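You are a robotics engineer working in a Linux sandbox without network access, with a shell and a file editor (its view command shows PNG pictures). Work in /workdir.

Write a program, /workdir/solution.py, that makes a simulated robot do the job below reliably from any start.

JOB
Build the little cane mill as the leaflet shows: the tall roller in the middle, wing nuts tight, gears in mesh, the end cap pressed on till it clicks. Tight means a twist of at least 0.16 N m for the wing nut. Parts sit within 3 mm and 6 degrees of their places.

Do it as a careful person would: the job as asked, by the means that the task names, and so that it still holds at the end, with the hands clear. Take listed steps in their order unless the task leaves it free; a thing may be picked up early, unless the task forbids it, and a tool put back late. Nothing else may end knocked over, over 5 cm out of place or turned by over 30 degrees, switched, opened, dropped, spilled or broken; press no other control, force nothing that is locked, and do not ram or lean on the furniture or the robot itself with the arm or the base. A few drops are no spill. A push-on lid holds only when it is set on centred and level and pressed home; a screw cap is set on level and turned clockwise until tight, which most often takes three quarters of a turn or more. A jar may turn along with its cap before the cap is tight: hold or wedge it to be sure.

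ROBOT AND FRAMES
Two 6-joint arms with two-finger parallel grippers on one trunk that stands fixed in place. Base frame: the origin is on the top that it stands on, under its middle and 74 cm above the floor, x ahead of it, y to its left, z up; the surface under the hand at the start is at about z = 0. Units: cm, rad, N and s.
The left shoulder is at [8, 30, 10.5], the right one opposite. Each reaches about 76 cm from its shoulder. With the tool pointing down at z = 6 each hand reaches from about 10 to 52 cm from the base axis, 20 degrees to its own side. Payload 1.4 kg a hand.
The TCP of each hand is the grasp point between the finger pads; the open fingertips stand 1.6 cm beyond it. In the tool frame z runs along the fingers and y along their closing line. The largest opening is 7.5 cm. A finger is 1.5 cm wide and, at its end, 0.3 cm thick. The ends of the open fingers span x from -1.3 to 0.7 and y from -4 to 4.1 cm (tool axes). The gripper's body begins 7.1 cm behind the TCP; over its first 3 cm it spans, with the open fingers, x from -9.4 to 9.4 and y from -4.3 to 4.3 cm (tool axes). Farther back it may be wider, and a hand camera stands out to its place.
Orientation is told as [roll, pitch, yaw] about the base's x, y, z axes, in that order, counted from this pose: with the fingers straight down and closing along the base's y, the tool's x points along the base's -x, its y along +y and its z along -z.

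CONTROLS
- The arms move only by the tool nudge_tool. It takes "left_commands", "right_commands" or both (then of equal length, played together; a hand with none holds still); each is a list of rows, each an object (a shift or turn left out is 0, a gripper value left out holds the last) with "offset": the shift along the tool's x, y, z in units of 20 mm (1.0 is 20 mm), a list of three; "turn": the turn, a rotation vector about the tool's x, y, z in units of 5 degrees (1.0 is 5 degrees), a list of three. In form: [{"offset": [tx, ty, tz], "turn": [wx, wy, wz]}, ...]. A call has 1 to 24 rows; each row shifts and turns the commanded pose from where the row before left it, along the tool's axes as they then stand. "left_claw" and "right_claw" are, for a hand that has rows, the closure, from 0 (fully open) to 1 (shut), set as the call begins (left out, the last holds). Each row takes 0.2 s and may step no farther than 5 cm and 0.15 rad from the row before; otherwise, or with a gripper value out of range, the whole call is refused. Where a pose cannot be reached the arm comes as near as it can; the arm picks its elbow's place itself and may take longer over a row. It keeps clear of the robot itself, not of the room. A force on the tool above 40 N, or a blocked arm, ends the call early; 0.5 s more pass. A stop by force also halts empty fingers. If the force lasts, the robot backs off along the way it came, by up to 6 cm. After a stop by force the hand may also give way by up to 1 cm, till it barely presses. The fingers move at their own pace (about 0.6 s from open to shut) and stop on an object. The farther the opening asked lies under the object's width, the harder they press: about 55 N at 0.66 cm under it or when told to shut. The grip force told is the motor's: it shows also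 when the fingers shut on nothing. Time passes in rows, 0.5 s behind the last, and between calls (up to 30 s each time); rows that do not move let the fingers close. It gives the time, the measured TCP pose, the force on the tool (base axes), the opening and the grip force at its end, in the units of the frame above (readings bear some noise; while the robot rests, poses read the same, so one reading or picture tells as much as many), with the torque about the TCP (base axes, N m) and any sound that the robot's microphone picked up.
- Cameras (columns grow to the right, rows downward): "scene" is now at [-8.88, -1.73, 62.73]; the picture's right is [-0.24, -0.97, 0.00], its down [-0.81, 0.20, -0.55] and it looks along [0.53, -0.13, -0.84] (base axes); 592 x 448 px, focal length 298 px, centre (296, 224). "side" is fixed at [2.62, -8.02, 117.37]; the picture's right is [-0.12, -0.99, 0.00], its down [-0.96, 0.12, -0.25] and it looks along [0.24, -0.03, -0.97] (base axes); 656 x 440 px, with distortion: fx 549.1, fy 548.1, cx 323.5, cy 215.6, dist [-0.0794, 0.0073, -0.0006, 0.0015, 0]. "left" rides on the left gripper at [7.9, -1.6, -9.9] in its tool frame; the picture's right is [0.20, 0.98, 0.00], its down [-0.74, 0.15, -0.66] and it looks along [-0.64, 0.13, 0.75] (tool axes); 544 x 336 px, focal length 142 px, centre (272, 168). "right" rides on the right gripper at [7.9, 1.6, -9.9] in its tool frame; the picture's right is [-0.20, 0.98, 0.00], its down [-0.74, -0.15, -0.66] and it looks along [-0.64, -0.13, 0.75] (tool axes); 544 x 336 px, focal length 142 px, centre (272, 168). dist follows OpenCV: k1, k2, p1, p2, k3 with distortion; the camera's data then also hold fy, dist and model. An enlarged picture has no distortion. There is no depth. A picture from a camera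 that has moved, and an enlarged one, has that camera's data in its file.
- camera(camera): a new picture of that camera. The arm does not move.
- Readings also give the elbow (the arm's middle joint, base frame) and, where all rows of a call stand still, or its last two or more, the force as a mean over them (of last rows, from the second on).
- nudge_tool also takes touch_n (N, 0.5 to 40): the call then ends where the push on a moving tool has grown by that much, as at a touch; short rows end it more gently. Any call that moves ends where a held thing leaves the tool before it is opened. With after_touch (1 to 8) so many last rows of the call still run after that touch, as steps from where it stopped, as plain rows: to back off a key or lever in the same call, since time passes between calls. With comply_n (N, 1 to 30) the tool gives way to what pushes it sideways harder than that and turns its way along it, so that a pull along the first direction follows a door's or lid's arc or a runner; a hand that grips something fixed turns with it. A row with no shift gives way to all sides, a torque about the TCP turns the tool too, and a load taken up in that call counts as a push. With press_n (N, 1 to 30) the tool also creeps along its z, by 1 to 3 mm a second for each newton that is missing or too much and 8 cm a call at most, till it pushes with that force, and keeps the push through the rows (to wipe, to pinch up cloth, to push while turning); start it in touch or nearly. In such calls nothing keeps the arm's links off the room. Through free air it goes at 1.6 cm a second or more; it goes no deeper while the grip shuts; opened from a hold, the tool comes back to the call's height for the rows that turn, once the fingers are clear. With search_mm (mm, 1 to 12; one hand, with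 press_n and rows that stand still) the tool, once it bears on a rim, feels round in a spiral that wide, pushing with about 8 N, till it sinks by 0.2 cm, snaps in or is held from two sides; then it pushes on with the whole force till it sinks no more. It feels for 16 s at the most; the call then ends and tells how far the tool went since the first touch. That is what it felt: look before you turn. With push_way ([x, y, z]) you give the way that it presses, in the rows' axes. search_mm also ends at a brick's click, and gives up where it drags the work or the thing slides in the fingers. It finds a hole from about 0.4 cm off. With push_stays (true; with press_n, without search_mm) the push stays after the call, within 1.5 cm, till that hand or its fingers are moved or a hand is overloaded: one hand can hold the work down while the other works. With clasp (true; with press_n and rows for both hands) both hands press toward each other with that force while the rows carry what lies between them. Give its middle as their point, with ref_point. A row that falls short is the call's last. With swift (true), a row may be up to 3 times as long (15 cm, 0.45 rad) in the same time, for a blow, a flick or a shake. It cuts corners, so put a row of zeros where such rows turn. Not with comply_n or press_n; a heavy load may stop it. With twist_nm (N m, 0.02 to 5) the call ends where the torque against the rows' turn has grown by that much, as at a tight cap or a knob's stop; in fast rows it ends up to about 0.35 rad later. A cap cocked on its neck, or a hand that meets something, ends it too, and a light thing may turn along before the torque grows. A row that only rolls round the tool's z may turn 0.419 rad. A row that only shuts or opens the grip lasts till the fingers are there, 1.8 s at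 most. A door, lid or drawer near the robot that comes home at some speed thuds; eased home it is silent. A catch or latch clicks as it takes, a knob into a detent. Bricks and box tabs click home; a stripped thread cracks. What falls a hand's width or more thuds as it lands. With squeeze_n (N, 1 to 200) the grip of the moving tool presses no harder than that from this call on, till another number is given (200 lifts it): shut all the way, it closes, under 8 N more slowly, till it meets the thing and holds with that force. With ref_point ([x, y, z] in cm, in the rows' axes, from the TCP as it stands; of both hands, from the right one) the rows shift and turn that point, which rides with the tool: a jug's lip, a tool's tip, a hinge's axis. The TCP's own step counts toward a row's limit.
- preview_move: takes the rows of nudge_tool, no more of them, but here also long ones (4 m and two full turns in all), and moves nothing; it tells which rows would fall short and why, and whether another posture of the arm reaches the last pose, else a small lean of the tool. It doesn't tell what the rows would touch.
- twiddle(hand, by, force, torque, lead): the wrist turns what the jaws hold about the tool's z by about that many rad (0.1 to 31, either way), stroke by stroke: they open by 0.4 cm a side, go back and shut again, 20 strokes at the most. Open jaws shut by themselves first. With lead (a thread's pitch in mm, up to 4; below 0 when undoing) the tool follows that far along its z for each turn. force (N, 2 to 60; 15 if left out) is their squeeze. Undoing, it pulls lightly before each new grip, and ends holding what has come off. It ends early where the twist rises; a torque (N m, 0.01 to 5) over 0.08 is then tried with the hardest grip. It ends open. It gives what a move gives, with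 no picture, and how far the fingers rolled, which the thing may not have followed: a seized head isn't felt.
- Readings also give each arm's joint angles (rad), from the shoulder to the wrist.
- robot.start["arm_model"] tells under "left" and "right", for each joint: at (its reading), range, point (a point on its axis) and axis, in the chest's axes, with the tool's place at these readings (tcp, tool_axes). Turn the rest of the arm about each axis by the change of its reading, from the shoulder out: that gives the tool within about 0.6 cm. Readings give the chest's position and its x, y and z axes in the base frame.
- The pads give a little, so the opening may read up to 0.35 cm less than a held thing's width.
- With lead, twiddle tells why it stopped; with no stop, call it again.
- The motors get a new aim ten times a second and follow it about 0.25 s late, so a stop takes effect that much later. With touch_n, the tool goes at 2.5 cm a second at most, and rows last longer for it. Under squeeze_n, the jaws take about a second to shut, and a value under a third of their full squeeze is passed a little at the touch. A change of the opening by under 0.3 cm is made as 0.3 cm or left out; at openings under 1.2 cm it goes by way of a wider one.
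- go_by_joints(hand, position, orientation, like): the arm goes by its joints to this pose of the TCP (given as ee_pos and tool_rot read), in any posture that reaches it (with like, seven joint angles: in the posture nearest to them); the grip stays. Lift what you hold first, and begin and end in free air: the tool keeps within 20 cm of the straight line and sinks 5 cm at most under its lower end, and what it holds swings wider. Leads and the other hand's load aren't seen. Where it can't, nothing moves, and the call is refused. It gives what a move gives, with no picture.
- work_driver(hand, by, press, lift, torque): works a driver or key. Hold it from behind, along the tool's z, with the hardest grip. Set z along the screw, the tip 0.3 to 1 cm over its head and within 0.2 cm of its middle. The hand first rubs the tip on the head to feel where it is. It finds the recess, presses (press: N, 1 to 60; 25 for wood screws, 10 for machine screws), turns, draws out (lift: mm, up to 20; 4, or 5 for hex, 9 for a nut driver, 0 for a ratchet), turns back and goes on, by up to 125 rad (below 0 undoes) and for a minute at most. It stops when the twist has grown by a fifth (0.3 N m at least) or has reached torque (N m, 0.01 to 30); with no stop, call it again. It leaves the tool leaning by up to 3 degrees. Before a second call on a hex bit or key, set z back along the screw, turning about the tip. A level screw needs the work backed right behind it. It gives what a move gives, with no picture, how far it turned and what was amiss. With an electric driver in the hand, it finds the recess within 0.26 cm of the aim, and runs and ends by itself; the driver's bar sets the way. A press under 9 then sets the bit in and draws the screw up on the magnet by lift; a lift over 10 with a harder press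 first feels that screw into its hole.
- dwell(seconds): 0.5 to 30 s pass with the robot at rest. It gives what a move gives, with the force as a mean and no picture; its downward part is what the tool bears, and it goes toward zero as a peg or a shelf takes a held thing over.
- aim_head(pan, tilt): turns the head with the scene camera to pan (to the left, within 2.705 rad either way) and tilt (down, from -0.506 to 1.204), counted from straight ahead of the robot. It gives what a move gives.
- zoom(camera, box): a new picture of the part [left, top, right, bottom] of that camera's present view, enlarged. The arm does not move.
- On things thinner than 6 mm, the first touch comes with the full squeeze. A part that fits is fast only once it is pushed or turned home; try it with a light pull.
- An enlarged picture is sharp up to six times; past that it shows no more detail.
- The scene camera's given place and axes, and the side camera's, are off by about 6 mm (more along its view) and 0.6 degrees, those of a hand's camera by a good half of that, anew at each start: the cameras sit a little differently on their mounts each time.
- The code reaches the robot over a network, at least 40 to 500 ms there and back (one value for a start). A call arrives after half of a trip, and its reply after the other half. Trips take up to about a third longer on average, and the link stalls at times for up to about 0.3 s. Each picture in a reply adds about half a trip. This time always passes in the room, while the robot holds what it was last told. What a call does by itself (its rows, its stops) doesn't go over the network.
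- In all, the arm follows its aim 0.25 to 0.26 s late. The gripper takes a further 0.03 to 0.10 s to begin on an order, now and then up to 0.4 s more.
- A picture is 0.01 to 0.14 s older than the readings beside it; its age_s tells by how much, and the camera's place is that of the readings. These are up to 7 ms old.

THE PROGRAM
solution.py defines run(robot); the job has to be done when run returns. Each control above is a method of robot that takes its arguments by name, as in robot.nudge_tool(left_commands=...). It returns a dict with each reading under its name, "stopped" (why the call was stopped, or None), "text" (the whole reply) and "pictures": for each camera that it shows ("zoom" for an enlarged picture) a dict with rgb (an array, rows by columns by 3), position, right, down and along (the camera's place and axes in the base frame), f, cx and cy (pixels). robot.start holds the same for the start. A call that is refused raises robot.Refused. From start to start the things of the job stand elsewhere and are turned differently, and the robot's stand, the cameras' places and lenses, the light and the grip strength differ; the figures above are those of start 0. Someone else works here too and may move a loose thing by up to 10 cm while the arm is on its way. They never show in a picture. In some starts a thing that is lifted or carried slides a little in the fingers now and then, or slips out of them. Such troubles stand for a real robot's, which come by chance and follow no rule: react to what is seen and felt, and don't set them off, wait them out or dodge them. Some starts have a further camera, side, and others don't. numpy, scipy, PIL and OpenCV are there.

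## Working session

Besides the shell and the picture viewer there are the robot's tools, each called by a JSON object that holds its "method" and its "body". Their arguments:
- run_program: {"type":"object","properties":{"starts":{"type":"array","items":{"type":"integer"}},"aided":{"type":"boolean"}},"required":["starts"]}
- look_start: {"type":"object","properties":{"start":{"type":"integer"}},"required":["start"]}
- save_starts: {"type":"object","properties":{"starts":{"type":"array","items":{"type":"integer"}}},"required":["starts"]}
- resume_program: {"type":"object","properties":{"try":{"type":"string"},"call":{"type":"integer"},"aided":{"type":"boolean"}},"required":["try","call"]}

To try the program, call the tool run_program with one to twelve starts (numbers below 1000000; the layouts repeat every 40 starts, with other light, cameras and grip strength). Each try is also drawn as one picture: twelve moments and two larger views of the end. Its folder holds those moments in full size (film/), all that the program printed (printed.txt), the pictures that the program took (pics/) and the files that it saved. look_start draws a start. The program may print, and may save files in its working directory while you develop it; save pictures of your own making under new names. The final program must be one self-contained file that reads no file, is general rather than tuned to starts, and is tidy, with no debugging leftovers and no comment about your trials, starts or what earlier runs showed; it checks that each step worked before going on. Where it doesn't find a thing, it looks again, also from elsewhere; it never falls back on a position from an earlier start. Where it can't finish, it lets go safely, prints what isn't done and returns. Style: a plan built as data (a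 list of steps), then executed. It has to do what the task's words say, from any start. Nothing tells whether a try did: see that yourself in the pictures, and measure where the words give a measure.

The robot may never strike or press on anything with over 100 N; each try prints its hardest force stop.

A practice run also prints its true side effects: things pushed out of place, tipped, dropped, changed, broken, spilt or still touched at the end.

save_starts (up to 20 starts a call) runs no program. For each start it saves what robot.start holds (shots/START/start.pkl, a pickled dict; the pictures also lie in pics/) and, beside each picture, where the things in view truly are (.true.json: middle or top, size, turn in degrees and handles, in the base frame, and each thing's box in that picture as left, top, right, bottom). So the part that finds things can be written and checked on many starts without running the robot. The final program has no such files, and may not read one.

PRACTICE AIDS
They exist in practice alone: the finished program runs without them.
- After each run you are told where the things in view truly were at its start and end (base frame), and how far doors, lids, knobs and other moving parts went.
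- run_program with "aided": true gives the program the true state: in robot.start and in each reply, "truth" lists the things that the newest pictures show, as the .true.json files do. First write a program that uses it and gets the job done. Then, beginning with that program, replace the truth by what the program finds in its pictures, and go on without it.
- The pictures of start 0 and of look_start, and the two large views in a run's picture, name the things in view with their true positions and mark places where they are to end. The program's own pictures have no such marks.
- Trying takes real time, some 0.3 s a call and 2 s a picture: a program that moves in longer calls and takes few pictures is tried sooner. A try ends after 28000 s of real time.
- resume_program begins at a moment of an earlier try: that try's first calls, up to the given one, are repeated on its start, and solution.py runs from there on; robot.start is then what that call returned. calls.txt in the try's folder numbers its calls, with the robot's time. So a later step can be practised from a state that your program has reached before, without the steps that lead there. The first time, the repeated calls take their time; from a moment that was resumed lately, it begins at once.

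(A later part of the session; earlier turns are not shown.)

```bash
cd /workdir && cat src/a_geo.py src/b_shape.py src/d_kit.py
```

```text
import itertools
import math
import re
from dataclasses import dataclass
from functools import lru_cache

import cv2
import numpy as np
from scipy import ndimage, optimize, spatial
from scipy.spatial.transform import Rotation

# ---------------------------------------------------------------- rigid motions (cm, rad)

X, Y, Z = np.eye(3)
DEG = math.pi / 180
TOOL_DOWN = np.diag([-1.0, 1.0, -1.0])


def unit(v):
    v = np.asarray(v, float)
    return v / max(np.linalg.norm(v), 1e-12)


def cross(a, b):
    a, b = np.asarray(a, float), np.asarray(b, float)
    return a[..., [1, 2, 0]] * b[..., [2, 0, 1]] - a[..., [2, 0, 1]] * b[..., [1, 2, 0]]


def rot(v):
    """Rotation matrix of a rotation vector."""
    return cv2.Rodrigues(np.asarray(v, float).reshape(3, 1))[0]


def rotvec(R):
    return Rotation.from_matrix(R[:3, :3]).as_rotvec()


def pose(p=(0, 0, 0), R=None):
    T = np.eye(4)
    T[:3, 3] = p
    if R is not None:
        T[:3, :3] = R
    return T


def spin(angle):
    return pose(R=rot(Z * angle))


def inv(T):
    return pose(-T[:3, :3].T @ T[:3, 3], T[:3, :3].T)


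def apply(T, pts):
    return np.asarray(pts, float) @ T[:3, :3].T + T[:3, 3]


def shifted(T, d):
    return pose(T[:3, 3] + d, T[:3, :3])


def turned(T, v, about):
    """T turned by the rotation vector v round the point `about`."""
    R = rot(v)
    return pose(about + R @ (T[:3, 3] - about), R @ T[:3, :3])


def blend(A, B, s):
    R = A[:3, :3] @ rot(s * rotvec(A[:3, :3].T @ B[:3, :3]))
    return pose(A[:3, 3] + s * (B[:3, 3] - A[:3, 3]), R)


def gap(A, B):
    """Distance and angle between two poses."""
    return np.linalg.norm(A[:3, 3] - B[:3, 3]), np.linalg.norm(rotvec(A[:3, :3].T @ B[:3, :3]))


def swing(a, b):
    """The shortest rotation vector that takes direction a to b."""
    axis = cross(a, b)
    if np.linalg.norm(axis) < 1e-9 and np.dot(a, b) < 0:
        return math.pi * unit(cross(a, X if abs(a[0]) < 0.9 else Y))
    return unit(axis) * math.atan2(np.linalg.norm(axis), np.dot(a, b))


def angle_between(a, b):
    return math.atan2(np.linalg.norm(cross(a, b)), np.dot(a, b))


def wrap(angle, period=2 * math.pi):
    return (angle + period / 2) % period - period / 2


def heading(v):
    return math.atan2(v[1], v[0])


def frame(p, z, y):
    """Pose at p with the given z axis, its y axis as near to y as can be."""
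    z = unit(z)
    x = unit(cross(y, z))
    return pose(p, np.column_stack([x, cross(z, x), z]))


# ---------------------------------------------------------------- the arms' kinematics

ARM_BASE = {"left": np.array([6.0, 30.0, 10.5]), "right": np.array([6.0, -30.0, 10.5])}
SHOULDER_OUT, UPPER_ARM, FOREARM, FOREARM_BEND = 2.0, 26.4, 25.224, 0.2402
WRIST_LINK, HAND_LENGTH, HAND_OFFSET = 7.4, 16.63, 4.4
JOINT_LOW = np.array([-2.58, -1.53, 0.035, -1.535, -1.535, -2.059])
JOINT_HIGH = np.array([2.58, 2.05, 3.05, 1.535, 1.535, 2.059])


def _turns(axis, a):
    R = np.zeros(np.shape(a) + (3, 3))
    i, j = (axis + 1) % 3, (axis + 2) % 3
    R[..., axis, axis] = 1
    R[..., i, i] = R[..., j, j] = np.cos(a)
    R[..., j, i] = np.sin(a)
    R[..., i, j] = -np.sin(a)
    return R


def chain(side, q):
    """Joint points (..., 6, 3), joint axes (..., 6, 3) and the tool pose (..., 4, 4)."""
    q = np.asarray(q, float)
    R1 = _turns(2, q[..., 0])
    out, across = R1[..., 0], R1[..., 1]
    up = np.broadcast_to(Z, out.shape)

    def along(angle):
        return out * np.sin(angle)[..., None] + up * np.cos(angle)[..., None]

    pitch = q[..., 1] + q[..., 2] + q[..., 3]
    base = np.broadcast_to(ARM_BASE[side], out.shape)
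    shoulder = base + SHOULDER_OUT * out
    elbow = shoulder + UPPER_ARM * along(q[..., 1])
    bend = elbow + FOREARM * along(q[..., 1] + q[..., 2] - FOREARM_BEND)
    wrist = bend + WRIST_LINK * along(pitch)
    R4 = R1 @ _turns(1, pitch)
    R = R4 @ _turns(0, q[..., 4]) @ _turns(2, q[..., 5])
    T = np.zeros(q.shape[:-1] + (4, 4))
    T[..., :3, :3], T[..., 3, 3] = R, 1
    T[..., :3, 3] = wrist + HAND_LENGTH * R[..., 2] + HAND_OFFSET * R[..., 0]
    points = np.stack([base, shoulder, elbow, bend, wrist, wrist], -2)
    axes = np.stack([up, across, across, across, R4[..., 0], R[..., 2]], -2)
    return points, axes, T


def joints_for(side, T):
    """Joint angles (..., 6) for tool poses (..., 4, 4), and how far inside their limits they lie."""
    x, z = T[..., :3, 0], T[..., :3, 2]
    w = T[..., :3, 3] - HAND_LENGTH * z - HAND_OFFSET * x - ARM_BASE[side]
    q1 = np.arctan2(w[..., 1], w[..., 0])
    c, s = np.cos(q1), np.sin(q1)
    pitch = np.arctan2(z[..., 0] * c + z[..., 1] * s, z[..., 2]) % (2 * math.pi)
    pitch = np.where(pitch > 5.5, pitch - 2 * math.pi, pitch)
    q5 = np.arcsin(np.clip(z[..., 0] * s - z[..., 1] * c, -1, 1))
    r = np.hypot(w[..., 0], w[..., 1]) - SHOULDER_OUT - WRIST_LINK * np.sin(pitch)
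    h = w[..., 2] - WRIST_LINK * np.cos(pitch)
    fold = (r * r + h * h - UPPER_ARM ** 2 - FOREARM ** 2) / (2 * UPPER_ARM * FOREARM)
    knee = np.arccos(np.clip(fold, -1, 1))
    q2 = np.arctan2(r, h) - np.arctan2(FOREARM * np.sin(knee), UPPER_ARM + FOREARM * np.cos(knee))
    q3 = knee + FOREARM_BEND
    R5 = _turns(2, q1) @ _turns(1, pitch) @ _turns(0, q5)
    q6 = np.arctan2((R5[..., 1] * x).sum(-1), (R5[..., 0] * x).sum(-1))
    q = np.stack([q1, q2, q3, pitch - q2 - q3, q5, q6], -1)
    room = np.minimum(q - JOINT_LOW, JOINT_HIGH - q).min(-1)
    return q, np.minimum(room, np.where(fold < 1, knee - 0.25, -fold))


def read_pose(reply, side):
    R = Rotation.from_euler("xyz", reply[side + "_tool_rot"]).as_matrix() @ TOOL_DOWN
    return pose(reply[side + "_ee_pos"], R)


# ---------------------------------------------------------------- shapes: solids and their edges

GREY, COLOURED, OUTLINE = 0, 1, 2
CHANNEL_WEIGHTS = np.array([[1.0, 1.0, 1.0], [0.45, 1.6, 1.6], [0.1, 1.8, 0.6]], np.float32)


def polygon(r, n, first=0.0):
    a = first + np.arange(n) * 2 * math.pi / n
    return np.column_stack([r * np.cos(a), r * np.sin(a)])


class Shape:
    """A union of cylinders and convex blocks, with the edges that a picture shows of it."""

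    def __init__(self, step=0.12, paint=GREY):
        self.step, self.paint = step, paint
        self.samples, self.sides, self.rods, self.blocks, self.hulls = [], [], [], [], []

    def _add(self, pts, dirs, paint=None, mouth=(0, 0, 0, 0)):
        tail = np.tile([*mouth, self.paint if paint is None else paint], (len(pts), 1))
        self.samples.append(np.hstack([pts, np.broadcast_to(dirs, pts.shape), tail]))

    def line(self, a, b, paint=None):
        a, b = np.asarray(a, float), np.asarray(b, float)
        n = max(1, round(np.linalg.norm(b - a) / self.step))
        self._add(a + np.outer((np.arange(n) + 0.5) / n, b - a), unit(b - a), paint)

    def loop(self, pts, paint=None):
        for a, b in zip(pts, np.roll(pts, -1, 0)):
            self.line(a, b, paint)

    def circle(self, r, z, at=(0, 0), mouth=None, step=None):
        """A round edge; with mouth = (radius, z) it lies in a recess and shows only through that."""
        n = max(16, round(2 * math.pi * r / (step or self.step)))
        a = (np.arange(n) + 0.5) * 2 * math.pi / n
        c, s = np.cos(a), np.sin(a)
        pts = np.column_stack([at[0] + r * c, at[1] + r * s, np.full(n, z)])
        self._add(pts, np.column_stack([-s, c, 0 * a]), None, (*at, mouth[1], mouth[0]) if mouth else (0, 0, 0, 0))

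    def rod(self, a, b, r, solid=True, sides=True, paint=None):
        a, b = np.asarray(a, float), np.asarray(b, float)
        u, length = unit(b - a), np.linalg.norm(b - a)
        if solid:
            self.rods.append([*a, *u, length, r])
            ring = polygon(r, 16) @ rot(swing(Z, u))[:, :2].T
            self.hulls.append(np.vstack([a + ring, b + ring]))
        if sides:
            n = max(1, round(length / self.step))
            for s in (np.arange(n) + 0.5) / n:
                self.sides.append([*(a + s * (b - a)), *u, r, self.paint if paint is None else paint])

    def drum(self, r, z0, z1, at=(0, 0), rims=(True, True), sides=True, step=None):
        self.rod((*at, z0), (*at, z1), r, sides=sides)
        for z, drawn in zip((z0, z1), rims):
            if drawn:
                self.circle(r, z, at, step=step)

    def block(self, bottom, top, edges=True):
        """A convex solid between two faces whose corners match."""
        bottom, top = np.asarray(bottom, float), np.asarray(top, float)
        corners = np.vstack([bottom, top])
        planes = np.unique(np.round(spatial.ConvexHull(corners).equations, 4), axis=0)
        self.blocks.append(planes)
        self.hulls.append(corners)
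        if edges:
            self.loop(bottom)
            self.loop(top)
            for a, b in zip(bottom, top):
                self.line(a, b)

    def prism(self, outline, z0, z1, edges=True):
        self.block([(*p, z0) for p in outline], [(*p, z1) for p in outline], edges)

    def box(self, x0, x1, y0, y1, z0, z1, edges=True):
        self.prism([(x0, y0), (x1, y0), (x1, y1), (x0, y1)], z0, z1, edges)

    def finish(self):
        self.samples = np.vstack(self.samples) if self.samples else np.zeros((0, 11))
        self.sides, self.rods = np.reshape(self.sides, (-1, 8)), np.reshape(self.rods, (-1, 8))
        most = max([len(b) for b in self.blocks], default=1)
        self.blocks = np.reshape([np.resize(b, (most, 4)) for b in self.blocks], (-1, most, 4))
        ends = np.vstack(self.hulls + [self.samples[:, :3]])
        self.centre, self.half = (ends.min(0) + ends.max(0)) / 2, (ends.max(0) - ends.min(0)) / 2
        self.radius = np.linalg.norm(self.half)
        return self

    def crossed(self, start, way, grow=-0.03, ahead=1.0):
        """Which of the rays start + t * way, 0 < t < ahead, pass through the solid."""
        hit = np.zeros(len(start), bool)
        if len(self.rods):
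            a, u, length, r = self.rods[:, :3], self.rods[:, 3:6], self.rods[:, 6], self.rods[:, 7] + grow
            oz, dz = start @ u.T - (a * u).sum(1), way @ u.T
            dz = np.where(abs(dz) < 1e-9, 1e-9, dz)
            A = np.maximum((way * way).sum(1)[:, None] - dz * dz, 1e-9)
            B = (start * way).sum(1)[:, None] - way @ a.T - oz * dz
            C = (start * start).sum(1)[:, None] - 2 * start @ a.T + (a * a).sum(1) - oz * oz - r * r
            root = np.sqrt(np.maximum(B * B - A * C, 0))
            t0, t1 = (-grow - oz) / dz, (length + grow - oz) / dz
            enter = np.maximum(np.maximum((-B - root) / A, np.minimum(t0, t1)), 0)
            leave = np.minimum(np.minimum((-B + root) / A, np.maximum(t0, t1)), ahead)
            hit |= (enter < leave).any(1)
        if len(self.blocks):
            normals = self.blocks[..., :3].reshape(-1, 3)
            size = (len(start),) + self.blocks.shape[:2]
            out = (start @ normals.T).reshape(size) + self.blocks[..., 3] - grow
            rate = (way @ normals.T).reshape(size)
            rate = np.where(abs(rate) < 1e-9, 1e-9, rate)
            t = -out / rate
            enter = np.where(rate < 0, t, 0).max(2)
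            leave = np.where(rate > 0, t, ahead).min(2)
            hit |= (np.maximum(enter, 0) < np.minimum(leave, ahead)).any(1)
        return hit

    def distance(self, pts):
        """How far points lie from the solid (for blocks, at least how far); negative inside."""
        best = np.full(len(pts), np.inf)
        if len(self.rods):
            a, u, length, r = self.rods[:, :3], self.rods[:, 3:6], self.rods[:, 6], self.rods[:, 7]
            z = pts @ u.T - (a * u).sum(1)
            square = (pts * pts).sum(1)[:, None] - 2 * pts @ a.T + (a * a).sum(1) - z * z
            side, end = np.sqrt(np.maximum(square, 0)) - r, np.maximum(-z, z - length)
            d = np.hypot(np.maximum(side, 0), np.maximum(end, 0)) + np.minimum(np.maximum(side, end), 0)
            best = d.min(1)
        if len(self.blocks):
            out = (pts @ self.blocks[..., :3].reshape(-1, 3).T).reshape((len(pts),) + self.blocks.shape[:2])
            best = np.minimum(best, (out + self.blocks[..., 3]).max(2).min(1))
        return best

    def edges_from(self, eye, thin=1):
        """Points, directions and paints of the edges that an eye (in the shape's frame) sees."""
        S, rods = self.samples[::thin], self.sides[::thin]
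        pts, dirs, paints = S[:, :3], S[:, 3:6], S[:, 10]
        start, seen = pts.copy(), np.ones(len(S), bool)
        deep = S[:, 9] > 0
        if deep.any():
            way = eye - pts[deep]
            t = (S[deep, 8] - pts[deep, 2]) / np.where(abs(way[:, 2]) < 1e-6, 1e-6, way[:, 2])
            start[deep] += t[:, None] * way
            seen[deep] = (t > 0) & (np.linalg.norm(start[deep, :2] - S[deep, 6:8], axis=1) < S[deep, 9])
        if len(rods):
            u, r = rods[:, 3:6], rods[:, 6:7]
            e = eye - rods[:, :3]
            e -= (e * u).sum(1)[:, None] * u
            far = np.maximum(np.linalg.norm(e, axis=1)[:, None], 1e-6)
            k = np.minimum(r / far, 1)
            near, aside = rods[:, :3] + r * k * e / far, r * np.sqrt(1 - k * k) * cross(u, e / far)
            limbs = np.vstack([near + aside, near - aside])
            pts, start = np.vstack([pts, limbs]), np.vstack([start, limbs])
            dirs, paints = np.vstack([dirs, u, u]), np.hstack([paints, rods[:, 7], rods[:, 7]])
            seen = np.hstack([seen, k[:, 0] < 1, k[:, 0] < 1])
        seen &= ~self.crossed(start, eye - start)
        rim = seen & (paints == OUTLINE)
        seen[rim] = ~self.crossed(pts[rim], pts[rim] - eye)
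        return pts[seen], dirs[seen], paints[seen].astype(int)




# ---------------------------------------------------------------- the kit
# The world frame has its origin under the middle of the mill's foot, on the board; x points away
# from the spout. A part's frame has its origin at the bottom of its axis and z up, as it is built in.

TABLE = -1.2
BOARD = (-12.45, 20.55, -44.0, 44.0)
SHAFTS, STUDS, HOLDERS = (-5.0, 0.0, 5.0), (-10.8, 10.8), ((14.0, 20.0), (14.0, 29.0), (14.0, 38.0))
STUD_TOP, HUB_FLATS, HEX_PLAY = 12.9, 2.1, 8 * DEG


def at_height(outline, z):
    return [(*p, z) for p in outline]


def foot_shape():
    s = Shape(0.2, COLOURED)
    s.box(-5.8, 5.8, -12.8, 12.8, 0, 1.0, False)
    s.box(-8.5, -5.6, -1.6, 1.6, 0, 1.7, False)
    corners = np.array([(-5.8, -2), (-5.8, -12.8), (5.8, -12.8), (5.8, 12.8), (-5.8, 12.8), (-5.8, 2)])
    for a, b in zip(corners, corners[1:]):
        low, high = np.minimum(a, b) - 0.2, np.maximum(a, b) + 0.2
        s.box(low[0], high[0], low[1], high[1], 0, 2.0, False)
        s.rod((*a, 2.0), (*b, 2.0), 0.2, paint=OUTLINE)
    for y in SHAFTS:
        s.drum(1.7, 1.0, 2.5, (0, y), (False, True), False, 0.12)
        s.circle(0.92, 2.35, (0, y), (1.07, 2.5), 0.12)
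    for y in STUDS:
        s.drum(1.3, 1.0, 2.5, (0, y), (False, True), False, 0.12)
        s.drum(0.39, 2.5, STUD_TOP - 0.05, (0, y), (False, False))
        s.circle(0.3, STUD_TOP, (0, y))
    return s.finish()


def board_shape():
    s, (x0, x1, y0, y1) = Shape(0.5, COLOURED), BOARD
    for inset, z in ((0.22, 0.08), (0.0, -0.28)):
        s.loop(at_height([(x0 + inset, y0 + inset), (x1 - inset, y0 + inset), (x1 - inset, y1 - inset),
                          (x0 + inset, y1 - inset)], z))
    s.step = 0.2
    for at in HOLDERS:
        s.drum(2.2, 0, 2.1, at, (False, True))
        s.circle(0.61, 2.1, at)
    for y in (-8.0, 8.0):
        s.box(12.2, 17.8, y - 0.5, y + 0.5, 0, 0.8, False)
    return s.finish()


def slab_shape(rim=None):
    """The board's body, or only a rim of that width round it."""
    s, (x0, x1, y0, y1) = Shape(), BOARD
    for box in [(x0, x0 + rim, y0, y1), (x1 - rim, x1, y0, y1), (x0, x1, y0, y0 + rim), (x0, x1, y1 - rim, y1)] \
            if rim else [BOARD]:
        s.box(*box, TABLE, -0.1, False)
    return s.finish()


def leaflet_shape():
    s, section = Shape(0.6), [(0, 0), (14.9, 25.7), (19, 0)]
    s.block([(x, -21, z) for x, z in section], [(x, 21, z) for x, z in section], False)
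    s.loop([(0, -21, 0.1), (0, 21, 0.1), (14.9, 21, 25.7), (14.9, -21, 25.7)])
    return s.finish()


def heap_shape(radius):
    s = Shape()
    s.drum(radius, 0, 6.0)
    s.drum(0.65 * radius, 6.0, 11.0)
    return s.finish()


def bush_shape():
    s = Shape(0.08, COLOURED)
    s.drum(0.78, 0, 0.2, rims=(True, False), sides=False)
    s.drum(0.89, 0.11, 1.5)
    s.drum(1.39, 1.5, 2.3)
    s.circle(0.63, 0)
    s.circle(0.77, 2.3)
    s.circle(0.63, 2.13, mouth=(0.77, 2.3))
    return s.finish()


def roller_shape(top, tip=None, flutes=0):
    s = Shape(0.12)
    for at in polygon(2.34, flutes) if flutes else ():
        s.line((*at, 2.0), (*at, 8.5))
    s.drum(0.46, 0, 0.2, rims=(True, False), sides=False)
    s.drum(0.59, 0.13, 2.0)
    s.drum(2.34, 2.0, 8.5)
    s.drum(0.59, 8.5, 9.5)
    s.drum(0.54, 9.5, top - 0.15, rims=(False, False))
    s.drum(0.39, top - 0.2, top, rims=(False, True), sides=False)
    if tip:
        s.drum(0.29, top, tip)
    return s.finish()


def shaft_shape(top):
    """The six-sided upper end of a roller."""
    s = Shape(0.06)
    s.prism(polygon(0.577, 6), 9.5, top - 0.17, False)
    for corner in polygon(0.577, 6):
        s.line((*corner, 9.6), (*corner, top - 0.17))
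    s.loop(at_height(polygon(0.577, 6), top - 0.17))
    s.loop(at_height(polygon(0.41, 6), top))
    return s.finish()


def spacer_shape():
    s = Shape(0.1)
    s.drum(0.9, 0, 7.5)
    for z, depth in ((0, 0.15), (7.5, -0.15)):
        s.circle(0.44, z + depth, mouth=(0.6, z), step=0.05)
    return s.finish()


def bridge_shape():
    s = Shape(0.2, COLOURED)
    s.box(-2.3, 2.3, -12.5, 12.5, 0, 1.0)
    for y in SHAFTS + STUDS:
        s.circle(0.61 if y in SHAFTS else 0.4, 1.0, (0, y), step=0.1)
    return s.finish()


def nut_shape():
    s = Shape(0.06, COLOURED)
    s.drum(0.9, 0, 1.1)
    s.circle(0.42, 1.1)
    s.circle(0.42, 0)
    wing = [(0.7, 0.15), (1.35, 0.4), (2.08, 1.2), (2.07, 1.92), (1.59, 2.1), (0.67, 1.06)]
    for k in (1, -1):
        s.block([(k * x, -0.17, z) for x, z in wing], [(k * x, 0.17, z) for x, z in wing])
    return s.finish()


def gear_shape():
    s = Shape(0.1)
    s.drum(2.1, 0, 1.2, rims=(False, False), sides=False)
    s.drum(1.19, 1.2, 2.37, rims=(False, True))
    tooth = [(2.05, -0.275), (2.5, -0.235), (2.85, -0.085), (2.85, 0.085), (2.5, 0.235), (2.05, 0.275)]
    for k in range(12):
        low, high = (apply(spin(k * 30 * DEG), at_height(tooth, z)) for z in (0, 1.2))
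        s.block(low, high, False)
        for i in range(5):
            s.line(low[i], low[i + 1])
            s.line(high[i], high[i + 1])
        s.line(low[2], high[2])
        s.line(low[3], high[3])
        s.line(high[5], apply(spin(30 * DEG), high[0]))
    s.step = 0.04
    s.loop(at_height(polygon(0.612, 6), 2.4))
    s.loop(at_height(polygon(0.612, 6), 0))
    return s.finish()


def crank_shape():
    s = Shape(0.15, COLOURED)
    s.box(0.9, 13.9, -0.75, 0.75, 0.4, 1.2)
    s.drum(1.1, 1.2, 6.5, (13.3, 0))
    s.drum(0.78, 6.5, 7.0, (13.3, 0), (False, True), False)
    s.step = 0.07
    s.drum(1.2, 0, 1.6)
    s.loop(at_height(polygon(0.612, 6, 30 * DEG), 1.6))
    return s.finish()


def cap_shape():
    s = Shape(0.07, COLOURED)
    s.drum(1.1, 0, 1.21)
    s.drum(0.79, 1.2, 1.5, rims=(False, True), sides=False)
    s.circle(0.43, 0)
    return s.finish()


def plain_shape(*drums):
    s = Shape(0.3)
    for r, z0, z1 in drums:
        s.drum(r, z0, z1)
    return s.finish()


@dataclass
class Hold:
    """Where a part may be gripped: a point, the width there and the closing lines' headings (degrees)."""
    point: tuple
    width: float
    headings: tuple = (0,)
    cost: float = 0.0


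@dataclass(eq=False)
class Kind:
    """A kind of part. It looks the same after 1/turns of a turn round its axis (24: it is round).
    It may be found at these tilts, and be laid down at the first tilt of a pair to rest at the second."""
    name: str
    count: int
    colour: str
    shape: Shape
    turns: int
    holds: list
    tilts: tuple
    lays: tuple = ((0, 0),)
    solid: Shape = None
    pattern: Shape = None
    weight: float = 0.0
    centre: tuple = (0, 0, 0.5)

    def __post_init__(self):
        self.solid, self.pattern = self.solid or self.shape, self.pattern or self.shape
        self.middle = self.shape.centre
        skin = np.vstack([self.solid.samples[:, :3]] + [self._skin(rod) for rod in self.solid.rods])
        self.skin = skin[np.unique(np.round(skin / 0.35), axis=0, return_index=True)[1]]

    @staticmethod
    def _skin(rod):
        rings = np.linspace(0, rod[6], max(2, round(rod[6] / 0.7)))
        return np.array([(*(rod[:2] + p), rod[2] + z) for z in rings for p in polygon(rod[7], round(6 + 6 * rod[7]))])


def along_axis(width, heights, cost=0.0):
    return [Hold((0, 0, z), width, cost=cost) for z in heights]


def roller_kind(name, count, top, tip, shaft_holds):
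    holds = [Hold((0, 0, z), 4.65, cost=0.15 * abs(z - 5.4)) for z in (4.2, 5.4, 6.6, 7.7)]
    return Kind(name, count, "steel", roller_shape(top, tip), 24, holds + along_axis(1.1, shaft_holds, 0.3),
                (0, 90, 101, 80), ((90, 90),), pattern=roller_shape(top, tip, 12), weight=4.7, centre=(0, 0, 5.4))


BUSH = Kind("bush", 3, "bronze", bush_shape(), 24, along_axis(2.8, [1.9]) + along_axis(1.8, [0.6], 0.3), (0, 180, 72, 90, 35),
            ((0, 0), (15, 0), (72, 72), (88, 72), (102, 72), (180, 180)))
SIDE_ROLLER = roller_kind("side roller", 2, 11.8, None, [10.6])
KING_ROLLER = roller_kind("king roller", 1, 14.2, 15.1, [10.8, 12.4])
SPACER = Kind("spacer", 2, "grey", spacer_shape(), 24, along_axis(1.8, [3.8, 5.0, 6.2]), (0, 90), ((0, 0), (90, 90)))
BRIDGE = Kind("bridge", 1, "red", bridge_shape(), 2,
              [Hold((0, y, 0.5), 4.6, cost=0.15 * abs(y)) for y in (-4, -2.5, -1, 1, 2.5, 4)], (0,), weight=3.0)
NUT = Kind("wing nut", 2, "bronze", nut_shape(), 2,
           [Hold((0, 0, 0.7), 1.8, (90,)), Hold((0, 0, 1.55), 4.15, (0,), 0.6), Hold((1.6, 0, 1.5), 0.35, (90, 270), 0.5)], (0, 25, 48, 90, 125, 180),
           ((0, 0), (15, 0), (90, 90)))
GEAR = Kind("gear", 3, "black", gear_shape(), 6, [Hold((0, 0, 2.0), 2.35, (30,))], (0, 16, 180, 145),
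            solid=plain_shape((2.85, 0, 1.2), (1.2, 1.2, 2.4)))
CRANK = Kind("crank", 1, "red", crank_shape(), 1,
             [Hold((x, 0, 0.8), 1.5, (90, 270), 0.25 * (x - 2.2)) for x in (2.2, 3.0, 4.2, 6.0)], (0,))
CAP = Kind("end cap", 1, "yellow", cap_shape(), 24, along_axis(2.2, [0.5, 0.9]), (0, 180, 90, 45),
           ((0, 0), (20, 0), (90, 90), (78, 90), (102, 90), (180, 180)))
KINDS = [BRIDGE, CRANK, GEAR, BUSH, NUT, CAP, KING_ROLLER, SIDE_ROLLER, SPACER]

FOOT_SHAPE, BOARD_SHAPE, LEAFLET_SHAPE = foot_shape(), board_shape(), leaflet_shape()
SLAB_SHAPE, RIM_SHAPE = slab_shape(), slab_shape(0.45)
SHAFT_SHAPES = {SIDE_ROLLER.name: shaft_shape(11.8), KING_ROLLER.name: shaft_shape(14.2)}


def ground(pts):
    """The height of the foot's tray, the board or the table under points."""
    x0, x1, y0, y1 = BOARD
    x, y = pts[..., 0], pts[..., 1]
    return np.where((x > x0) & (x < x1) & (y > y0) & (y < y1), 1.0 * ((abs(x) < 5.8) & (abs(y) < 12.8)), TABLE)


def ground_distance(pts):
    x0, x1, y0, y1 = BOARD
    x, y, z = pts[..., 0], pts[..., 1], pts[..., 2]
    beyond = np.maximum(np.maximum(x0 - x, x - x1), np.maximum(y0 - y, y - y1))
    to_board = np.where(beyond > 0, np.hypot(beyond, np.maximum(z, 0)), z)
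    return np.minimum(to_board, z - TABLE)


def resting(kind, R, xy):
    """The pose of a part with that orientation and its middle over xy, let down on the board or table."""
    T = pose(np.array([xy[0], xy[1], 0.0]) - R @ kind.middle, R)
    skin = apply(T, kind.skin)
    return shifted(T, Z * (ground(skin) - skin[:, 2]).max())


def body_clearance(side, q):
    """For readings (n, 6), how far the hand is from where the robot stops it short of its own arm and foot plate."""
    points, _, T = chain(side, q)
    balls = np.array([(0.6, 2.3, -0.2, 1.5), (-2.8, 1.9, -2.5, 2.6), (-7.8, 2.9, -6.9, 3.2), (0, 3, -5.5, 2.6), (-2.2, 1, -7.6, 4.8)])
    balls = np.vstack([balls, balls * (1, -1, 1, 1), (*CAMERA_BOX[side][:2], -11.8, 2.9)])
    pts = balls[:, :3] @ T[:, :3, :3].transpose(0, 2, 1) + T[:, None, :3, 3]
    to_plate = np.linalg.norm(np.maximum(abs(pts - ARM_BASE[side] + 6 * Z) - (1.05, 7.7, 0), 0), axis=-1) - 2.2
    off, along = pts - points[:, 1:2], points[:, 2:3] - points[:, 1:2]
    share = np.clip((off * along).sum(-1) / UPPER_ARM ** 2, 0, 1)
    return (np.minimum(to_plate, np.linalg.norm(off - share[..., None] * along, axis=-1) - 3.8) - balls[:, 3]).min(1)
```

```bash
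cd /workdir && cat src/e_arm.py src/f_world.py
```

```text
# ---------------------------------------------------------------- the hands' and arms' bodies

OPEN = 7.5
FINGERTIP = np.array([0.0, 0.0, 1.6])
CAMERA_BOX = {"left": (8.25, -1.7, -10.3), "right": (8.25, 1.7, -10.3)}


def finger_thickness(z):
    return float(np.interp(z, [-4.5, -2.0, 0.0, 1.6], [2.4, 1.4, 0.7, 0.3]))


def finger_shape(sign):
    """A finger in the tool's frame, with its pad at y = 0."""
    s = Shape(0.3)
    for outline in ([(0.65, 1.6), (-0.7, 1.6), (-4.5, -2.4), (-4.5, -6.3), (0.9, -6.3)],
                    [(-4.5, -2.4), (-9.5, -4.5), (-9.5, -6.3), (-4.5, -6.3)]):
        s.block([(x, 0, z) for x, z in outline], [(x, sign * finger_thickness(z), z) for x, z in outline], False)
    return s.finish()


def palm_shape():
    s = Shape(0.3)
    s.box(-9.6, 1.0, -4.4, 4.4, -8.3, -5.3, False)
    s.drum(3.1, -19.0, -8.3, (-HAND_OFFSET, 0))
    return s.finish()


FINGER_SHAPES, PALM_SHAPE = {sign: finger_shape(sign) for sign in (1, -1)}, palm_shape()


def hand_covers(T, opening):
    fingers = [(shape, T @ pose(Y * sign * opening / 2)) for sign, shape in FINGER_SHAPES.items()]
    return fingers + [(PALM_SHAPE, T)]


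@lru_cache(maxsize=None)
def hand_balls(side, opening):
    """Balls (x, y, z, radius) that fill a hand, in the tool's frame."""
    balls = []
    for z in (1.42, 1.0, 0.55, 0.05, -0.5, -1.15, -1.9, -2.75, -3.7, -4.7):
        r = finger_thickness(z) / 2
        back = np.interp(z, [-4.5, -2.4, 1.6], [-9.5, -4.5, -0.7]) + 1.1 * r
        for x in np.linspace(back, 0.7 - 0.8 * r, min(6, round((0.7 - back) / 0.45))):
            balls += [(x, sign * (opening / 2 + r), z, r) for sign in (1, -1)]
    balls += [(x, y, -7.0, 2.0) for x in np.linspace(-8.2, -0.4, 5) for y in (-3.1, -1.0, 1.0, 3.1)]
    balls += [(-HAND_OFFSET, 0, z, 3.5) for z in (-10, -13, -16)] + [(-8, 0, -9.5, 2.0)]
    balls += [(*p, 1.2) for p in np.linspace((-0.5, 0, -11.5), CAMERA_BOX[side], 7)[:-1]]
    return np.array(balls + [(*CAMERA_BOX[side], 2.2)])


def link_ends(points, axes):
    """The thick parts of an arm as (from, to, radius)."""
    base, shoulder, elbow, bend, wrist = (points[..., i, :] for i in range(5))
    motor = wrist - 7.0 * axes[..., 4, :]
    return [(base - 8 * Z, shoulder, 4.5), (shoulder, elbow, 4.2), (elbow, bend, 4.2), (bend, motor, 3.8),
            (wrist, motor, 3.3)]


# ---------------------------------------------------------------- an arm: its errors and its moves

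ERROR_SIZES = np.r_[[0.7] * 3, [0.8 * DEG] * 3, [2.0 * DEG] * 6, [0.28, 0.28, 0.38], [0.35 * DEG] * 3, [0.5 * DEG] * 3]
STIFFNESS = np.array([300.0, 350.0, 220.0, 17.0, 10.0, 10.0])


class Trouble(Exception):
    """A step went otherwise than planned."""


class Link:
    """The robot, with its latest readings and the number of clicks that it has heard."""

    def __init__(self, robot):
        self.robot, self.last, self.clicks = robot, robot.start, 0

    def call(self, name, **arguments):
        try:
            reply = getattr(self.robot, name)(**arguments)
        except self.robot.Refused as refusal:
            raise Trouble(f"{name} was refused: {refusal}") from refusal
        if "left_ee_pos" in reply:
            self.last = reply
        self.clicks += bool(re.search(r"heard:.*(snap|click)", reply["text"]))
        return reply


@dataclass(eq=False)
class Sight:
    """By a view taken at the readings q, the camera was at C; cov is the doubt of that, as a twist round `about`."""
    view: View
    q: np.ndarray
    C: np.ndarray
    about: np.ndarray
    cov: np.ndarray
    score: float


def rows_through(poses):
    steps = [inv(A) @ B for A, B in zip(poses, poses[1:])]
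    return [{"offset": (D[:3, 3] / 2).tolist(), "turn": (rotvec(D) / (5 * DEG)).tolist()} for D in steps]


class Arm:
    """One arm. Its methods take true poses in the world; the readings differ from those by
    errors of its stand, joints and camera mount, which it learns from pictures of the mill."""

    def __init__(self, link, side):
        self.link, self.side = link, side
        self.stand, self.bias = np.eye(4), np.eye(4)
        self.drawn_mount = inv(self.read()) @ camera_pose(link.robot.start["pictures"][side])
        self.errors = np.zeros(len(ERROR_SIZES))
        self.held, self.in_hand, self.held_width, self.sent = None, None, 0.0, self.read()

    # ---- where it is

    def read(self):
        return read_pose(self.link.last, self.side)

    @property
    def q(self):
        return joints_for(self.side, self.read())[0]

    @property
    def opening(self):
        return float(self.link.last[self.side + "_grip_width"])

    @property
    def base(self):
        e = self.errors
        return self.bias @ self.stand @ shifted(turned(np.eye(4), e[3:6], ARM_BASE[self.side]), e[:3])

    @property
    def mount(self):
        return self.drawn_mount @ pose(self.errors[12:15], rot(self.errors[15:18]))

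    def _slack(self, q):
        """By how much the true joint angles exceed the readings: offsets, and sag under the arm's weight."""
        lean = np.sin(np.cumsum(q[..., 1:4], -1) - [0, FOREARM_BEND, FOREARM_BEND])
        load = np.cumsum((lean * [1.0, 0.6, 0.2])[..., ::-1], -1)[..., ::-1]
        slack = np.broadcast_to(self.errors[6:12], q.shape).copy()
        slack[..., 1:4] += load * self.errors[18:21]
        return slack

    def chain(self, q):
        points, axes, T = chain(self.side, q + self._slack(q))
        base = self.base
        return apply(base, points), axes @ base[:3, :3].T, base @ T

    def tool_at(self, q):
        return self.chain(np.asarray(q, float))[2]

    @property
    def tool(self):
        return self.tool_at(self.q)

    def joints(self, T):
        """The readings at which the tool has these poses, and how far inside the limits they lie."""
        true, room = joints_for(self.side, inv(self.base) @ T)
        q = true - self._slack(true - self._slack(true))
        room = np.minimum(room, np.minimum(q - JOINT_LOW, JOINT_HIGH - q).min(-1))
        return q, np.minimum(room, q[..., 2] - FOREARM_BEND - 0.25)

    def covers(self, whole=True):
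        """The arm, or only what its own camera may see of it, as things that hide others in a picture."""
        points, axes, T = self.chain(self.q)
        links = Shape()
        for a, b, r in link_ends(points, axes)[:None if whole else 2]:
            along = 0.8 * r * unit(b - a)
            links.rod(a - along, b + along, r + 0.8)
        if whole:
            box = apply(T, CAMERA_BOX[self.side])
            links.rod(apply(T, (-1, 0, -11.5)), box, 1.0)
            links.rod(box - 1.6 * T[:3, 2], box + 1.6 * T[:3, 2], 1.8)
        return [(links.finish(), np.eye(4))] + hand_covers(T, self.opening)

    def seen_at(self, T):
        """Take in where the tool truly is; this holds for the poses near by."""
        self.bias = T @ inv(self.tool) @ self.bias

    def camera_at(self, q):
        return self.tool_at(q) @ self.mount

    def learn(self, sights):
        """Fit the errors to some sights. Returns how far each then disagrees, in units of its doubt."""
        qs, seen, abouts = (np.array([getattr(sight, name) for sight in sights]) for name in ("q", "C", "about"))
        floor = np.diag([0.06] * 3 + [0.12 * DEG] * 3) ** 2
        whiten, unseen = np.linalg.inv(np.linalg.cholesky([sight.cov + floor for sight in sights])), np.linalg.inv(seen)

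        def misfits(x):
            self.errors = x * ERROR_SIZES
            D = self.camera_at(qs) @ unseen
            shift = np.einsum("nij,nj->ni", D[:, :3, :3], abouts) + D[:, :3, 3] - abouts
            return np.einsum("nij,nj->ni", whiten, np.hstack([shift, Rotation.from_matrix(D[:, :3, :3]).as_rotvec()]))

        def softened(x):
            each = misfits(x)
            return np.r_[(each / (1 + (each ** 2).mean(1, keepdims=True) / 4) ** 0.25).ravel(), x]

        return np.sqrt((misfits(optimize.least_squares(softened, self.errors / ERROR_SIZES, max_nfev=15).x) ** 2).mean(1))

    # ---- moving

    def aim(self, q, force=0.0):
        """The poses to command for these readings. The joints give way under the held part's weight,
        and under the force with which it is to press down."""
        points, axes, T = chain(self.side, q)
        if not self.held:
            return T
        centre = T[..., :3, :] @ np.r_[apply(self.in_hand, self.held.kind.centre), 1.0]
        torques = (cross((centre[..., None, :] - points) / 100, Z * (force - self.held.kind.weight)) * axes).sum(-1)
        return chain(self.side, q - torques / STIFFNESS)[2]

    def send(self, rows, opening=None, **options):
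        """Play rows; returns the last reply. Ends at the first call that is stopped."""
        if opening is not None:
            options[self.side + "_claw"] = float(np.clip(1 - opening / OPEN, 0, 1))
        for first in range(0, len(rows), 24):
            reply = self.link.call("nudge_tool", **{self.side + "_commands": rows[first:first + 24]}, **options)
            if reply["stopped"]:
                break
        return reply

    def play(self, poses, opening=None, **options):
        """Command these poses, going on from the last one commanded."""
        rows, self.sent = rows_through([self.sent, *poses]), poses[-1]
        reply = self.send(rows, opening, **options)
        if reply["stopped"]:
            self.sent = self.aim(self.q)
        return reply

    def follow(self, path, opening=None, pace=1.0):
        """Go along a path of joint readings, slower near its ends and corners."""
        self.sent, poses = self.aim(path[0]), []
        for a, b in zip(path, path[1:]):
            T = chain(self.side, np.linspace(a, b, 41))[2]
            turn = Rotation.from_matrix(T[:-1, :3, :3].transpose(0, 2, 1) @ T[1:, :3, :3]).magnitude()
            effort = np.maximum(np.linalg.norm(np.diff(T[:, :3, 3], axis=0), axis=1) / 4.2, turn / 0.14)
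            done = np.r_[0, np.cumsum(effort / pace + 1e-9)]
            count = math.ceil(done[-1] + 1.0)
            speed = np.minimum(np.minimum(np.arange(count) + 1, np.arange(count, 0, -1)) / 2, 1)
            shares = np.interp(np.cumsum(speed) / speed.sum() * done[-1], done, np.linspace(0, 1, 41))
            poses += list(self.aim(a + np.outer(shares, b - a)))
        reply = self.play(poses, opening)
        if reply["stopped"] or gap(self.read(), chain(self.side, path[-1])[2])[0] > 2.5:
            raise Trouble(f"the {self.side} arm fell short of its way ({reply['stopped']})")

    def reach(self, *targets, force=0.0, step=1.5, **options):
        """Command straight lines through true poses. What the hand touches holds it back like a spring."""
        poses, A, pushed = [], self.tool, self.sent
        for B in targets:
            far, turn = np.maximum(gap(A, B), gap(pushed, self.aim(self.joints(B)[0], force)))
            shares = np.linspace(0, 1, max(1, math.ceil(max(far / step, turn / 0.11))) + 1)[1:]
            line = self.aim(self.joints(np.array([blend(A, B, s) for s in shares]))[0], force)
            lag = pushed @ inv(self.aim(self.joints(A)[0], force))
            poses += [blend(lag @ T, T, s) for T, s in zip(line, shares)]
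            A, pushed = B, poses[-1]
        return self.play(poses, **options)

    def glide(self, *targets, **options):
        """Go through true poses in free air, making up for what the hand is off by now."""
        self.sent = self.aim(self.q)
        return self.reach(*targets, **options)

    def settle(self, T, within=0.06, tries=3):
        """Correct the pose till the readings agree with T."""
        for _ in range(tries):
            far, turn = gap(self.tool, T)
            if far < within and turn < 5 * within * DEG + 0.2 * DEG:
                return
            self.glide(T)

    def sweep(self, poses, opening, **options):
        """Set the fingers, and once they are there go through true poses, one to a row."""
        self.sent = self.aim(self.q)
        return self.play([self.sent] * 3 + list(self.aim(self.joints(np.array(poses))[0])), opening, **options)

    def set_opening(self, opening, **options):
        return self.send([{}], opening, **options)


# ---------------------------------------------------------------- what stands where, and room to move

FAR = 3.0


@dataclass(eq=False)
class Part:
    """A part at T. Once it is built in it has a seat, and may be known by a finer shape than its kind's.
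    Misses are the hands and tool poses with which it has been gripped in vain; home is where it was last taken from."""
    kind: Kind
    T: np.ndarray
    seat: np.ndarray = None
    detail: Shape = None
    misses: tuple = ()
    home: np.ndarray = None

    @property
    def middle(self):
        return apply(self.T, self.kind.middle)

    @property
    def tilt(self):
        return angle_between(self.T[:3, 2], Z)


class World:
    def __init__(self):
        self.parts, self.lost, self.leads, self.arms, self.mill = [], [], [], {}, np.eye(4)
        self.bystanders, self.stand = [(BOARD_SHAPE, np.eye(4))], []

    def lose(self, part):
        self.parts.remove(part)
        self.lost.append(part)

    def move_mill(self, T):
        for part in self.seated():
            part.T, part.seat = T @ inv(self.mill) @ part.T, T @ inv(self.mill) @ part.seat
        self.mill = T

    def seated(self, *kinds):
        return [p for p in self.parts if p.seat is not None and (not kinds or p.kind in kinds)]

    def seated_at(self, seat, *kinds):
        return min(self.seated(*kinds), key=lambda p: np.linalg.norm(p.seat[:2, 3] - seat[:2, 3]))

    def loose(self, kind=None):
        return [p for p in self.parts if p.seat is None and (kind is None or p.kind is kind)]

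    def missing(self, kinds=KINDS):
        return [kind for kind in kinds if sum(p.kind is kind for p in self.parts) < kind.count]

    def open_leads(self, kinds):
        """Where the pictures have hinted at a missing part, the likeliest first."""
        leads = []
        for _, part in sorted(self.leads, key=lambda lead: -lead[0]):
            if part.kind in self.missing(kinds) and all(np.linalg.norm(part.middle - p.middle) > 1.5 for p in self.parts + leads):
                leads.append(part)
        return leads

    def set_stand(self, T):
        """Place the robot, whose own base frame has the pose T."""
        trunk = Shape()
        trunk.rod((0, 0, 0), (0, 0, 10), 6.0)
        trunk.rod((0, 0, 8), (-10, 0, 70), 4.0)
        for shoulder in ARM_BASE.values():
            trunk.rod(shoulder * (1, 1, 0), shoulder + 4 * Z, 4.5)
        self.stand = [(trunk.finish(), T)]
        for arm in self.arms.values():
            arm.stand = T

    def solids(self, without=(), fixtures=True):
        """Everything but the arms, as (shape, pose) pairs."""
        held = [arm.held for arm in self.arms.values()]
        parts = [(p.kind.solid, p.T) for p in self.parts if p not in without and p not in held]
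        return parts + [(FOOT_SHAPE, self.mill)] + self.bystanders if fixtures else parts

    def covers(self, without=()):
        return self.solids(without) + [(SLAB_SHAPE, np.eye(4))]

    def distance(self, pts, solids, reach=FAR):
        return np.minimum(ground_distance(pts), self.distance_to(pts, solids, reach))

    @staticmethod
    def distance_to(pts, solids, reach=FAR):
        """How far points (n, 3) lie from the solids; true up to `reach` (a number, or one for each)."""
        best = np.full(len(pts), 99.0)
        if not len(pts):
            return best
        low, high, most = pts.min(0), pts.max(0), np.max(reach)
        reach = np.broadcast_to(reach, len(pts))
        for shape, T in solids:
            centre, half = apply(T, shape.centre), np.abs(T[:3, :3]) @ shape.half
            if (centre + half + most < low).any() or (centre - half - most > high).any():
                continue
            near = np.flatnonzero(pts[:, 2] < centre[2] + half[2] + reach)
            for axis in (1, 0):
                near = near[abs(pts[near, axis] - centre[axis]) < half[axis] + reach[near]]
            for some in np.array_split(near, len(near) // 20000 + 1) if len(near) else ():
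                best[some] = np.minimum(best[some], shape.distance(apply(inv(T), pts[some])))
        return best

    def clearance(self, T, balls, solids, reach=FAR):
        """For each pose (n, 4, 4) of a set of balls, the least gap between them and the solids."""
        pts = balls[:, :3] @ T[:, :3, :3].transpose(0, 2, 1) + T[:, None, :3, 3]
        radii = np.tile(balls[:, 3], len(T))
        gaps = self.distance(pts.reshape(-1, 3), solids, radii + reach) - radii
        return np.minimum(gaps.reshape(len(T), len(balls)).min(1, initial=reach), reach)

    def arm_clearance(self, arm, q, opening, without=(), load=None, reach=FAR):
        """For readings (n, 6), the least gap round the arm, its hand and the balls that it carries."""
        points, axes, T = arm.chain(q)
        solids = self.solids(without) + self.stand
        balls = hand_balls(arm.side, round(opening, 1))
        gaps = self.clearance(T, balls if load is None else np.vstack([balls, load]), solids, reach)
        for (a, b, r), count in zip(link_ends(points, axes)[2:], (5, 3, 3)):
            pts = np.linspace(a, b, count).reshape(-1, 3)
            gaps = np.minimum(gaps, self.distance(pts, solids, r + reach).reshape(count, len(q)).min(0) - r)
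        return np.minimum(gaps, body_clearance(arm.side, q))

    @staticmethod
    def load_of(arm):
        """Balls round the part that an arm holds, in the tool's frame."""
        skin = apply(arm.in_hand, arm.held.kind.skin[::2]) if arm.held else np.zeros((0, 3))
        return np.column_stack([skin, np.full(len(skin), 0.1)])

    def find_path(self, arm, goal, opening):
        """Joint readings from where the arm is to the goal, clear of everything."""
        start, load, rng = arm.q, self.load_of(arm), np.random.default_rng(1)
        ends = np.array([start, goal])
        end_gaps, end_places = self.arm_clearance(arm, ends, opening, load=load), arm.tool_at(ends)[:, :3, 3]

        def length(path):
            return float(np.linalg.norm(np.diff(path, axis=0) * [45, 45, 35, 20, 18, 8], axis=1).sum())

        def room_to_spare(q):
            away = np.linalg.norm(arm.tool_at(q)[:, None, :3, 3] - end_places, axis=-1)
            needed = np.minimum((end_gaps - 0.2 * abs(end_gaps) - 0.1 + growth * away).min(1), margin)
            return self.arm_clearance(arm, q, opening, load=load) - needed

        def free(a, b):
            q = np.linspace(a, b, math.ceil(length([a, b])) + 2)
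            return room_to_spare(q[len(q) // 8::len(q) // 4 + 1]).min() > 0 and room_to_spare(q).min() > 0

        def onward(path, spread):
            """Steps up or aside from the end of a path, those that gain the most room first."""
            q, T = path[-1], arm.tool_at(path[-1])
            lifted, room = arm.joints(np.array([shifted(T, Z * height) for height in (2.5, 5, 8, 12)]))
            lifts = rng.uniform(0, 1 + 3 * spread, (24, 1)) * [0, -0.5, -0.2, 0.1, 0, 0]
            vias = np.clip(q + lifts + rng.normal(0, spread, (24, 6)), JOINT_LOW + 0.1, JOINT_HIGH - 0.1)
            vias = np.vstack([lifted[room > 0.03], vias[vias[:, 2] > 0.6]])
            gains = 25 * self.arm_clearance(arm, vias, opening, load=load) + 10 * spread * arm.tool_at(vias)[:, 2, 3].clip(0, 35)
            return [(length(path + [via]) - gain, path + [via]) for via, gain in zip(vias, gains)]

        def grown(paths, spread):
            some = paths[:1] + paths[1:][-6::2] + [paths[i] for i in rng.integers(0, len(paths), len(paths) // 10)]
            longer = sorted((pair for path in some for pair in onward(path, spread)), key=lambda pair: pair[0])
            return list(itertools.islice((path for _, path in longer[:40] if free(*path[-2:])), 6))

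        def straightened(path):
            for i in range(1, len(path) - 1):
                if free(path[i - 1], path[i + 1]):
                    return straightened(path[:i] + path[i + 1:])
            return path

        for growth, margin, rounds in ((0.3, 2.2, 1), (0.12, 1.5, 1), (0.04, 0.8, 3)):
            firsts, lasts = [[start]], [[goal]]
            for spread in (None, *(0.04, 0.15, 0.3, 0.45) * rounds):
                known = len(firsts), len(lasts)
                if spread:
                    firsts, lasts = firsts + grown(firsts, spread), lasts + grown(lasts, spread)
                pairs = [(a, b) for i, a in enumerate(firsts) for j, b in enumerate(lasts)
                         if not spread or i >= known[0] or j >= known[1]]
                for a, b in sorted(pairs, key=lambda ab: length(ab[0] + ab[1][::-1]))[:200]:
                    if free(a[-1], b[-1]):
                        return straightened(a + b[::-1])
        raise Trouble(f"no free way for the {arm.side} arm")
```

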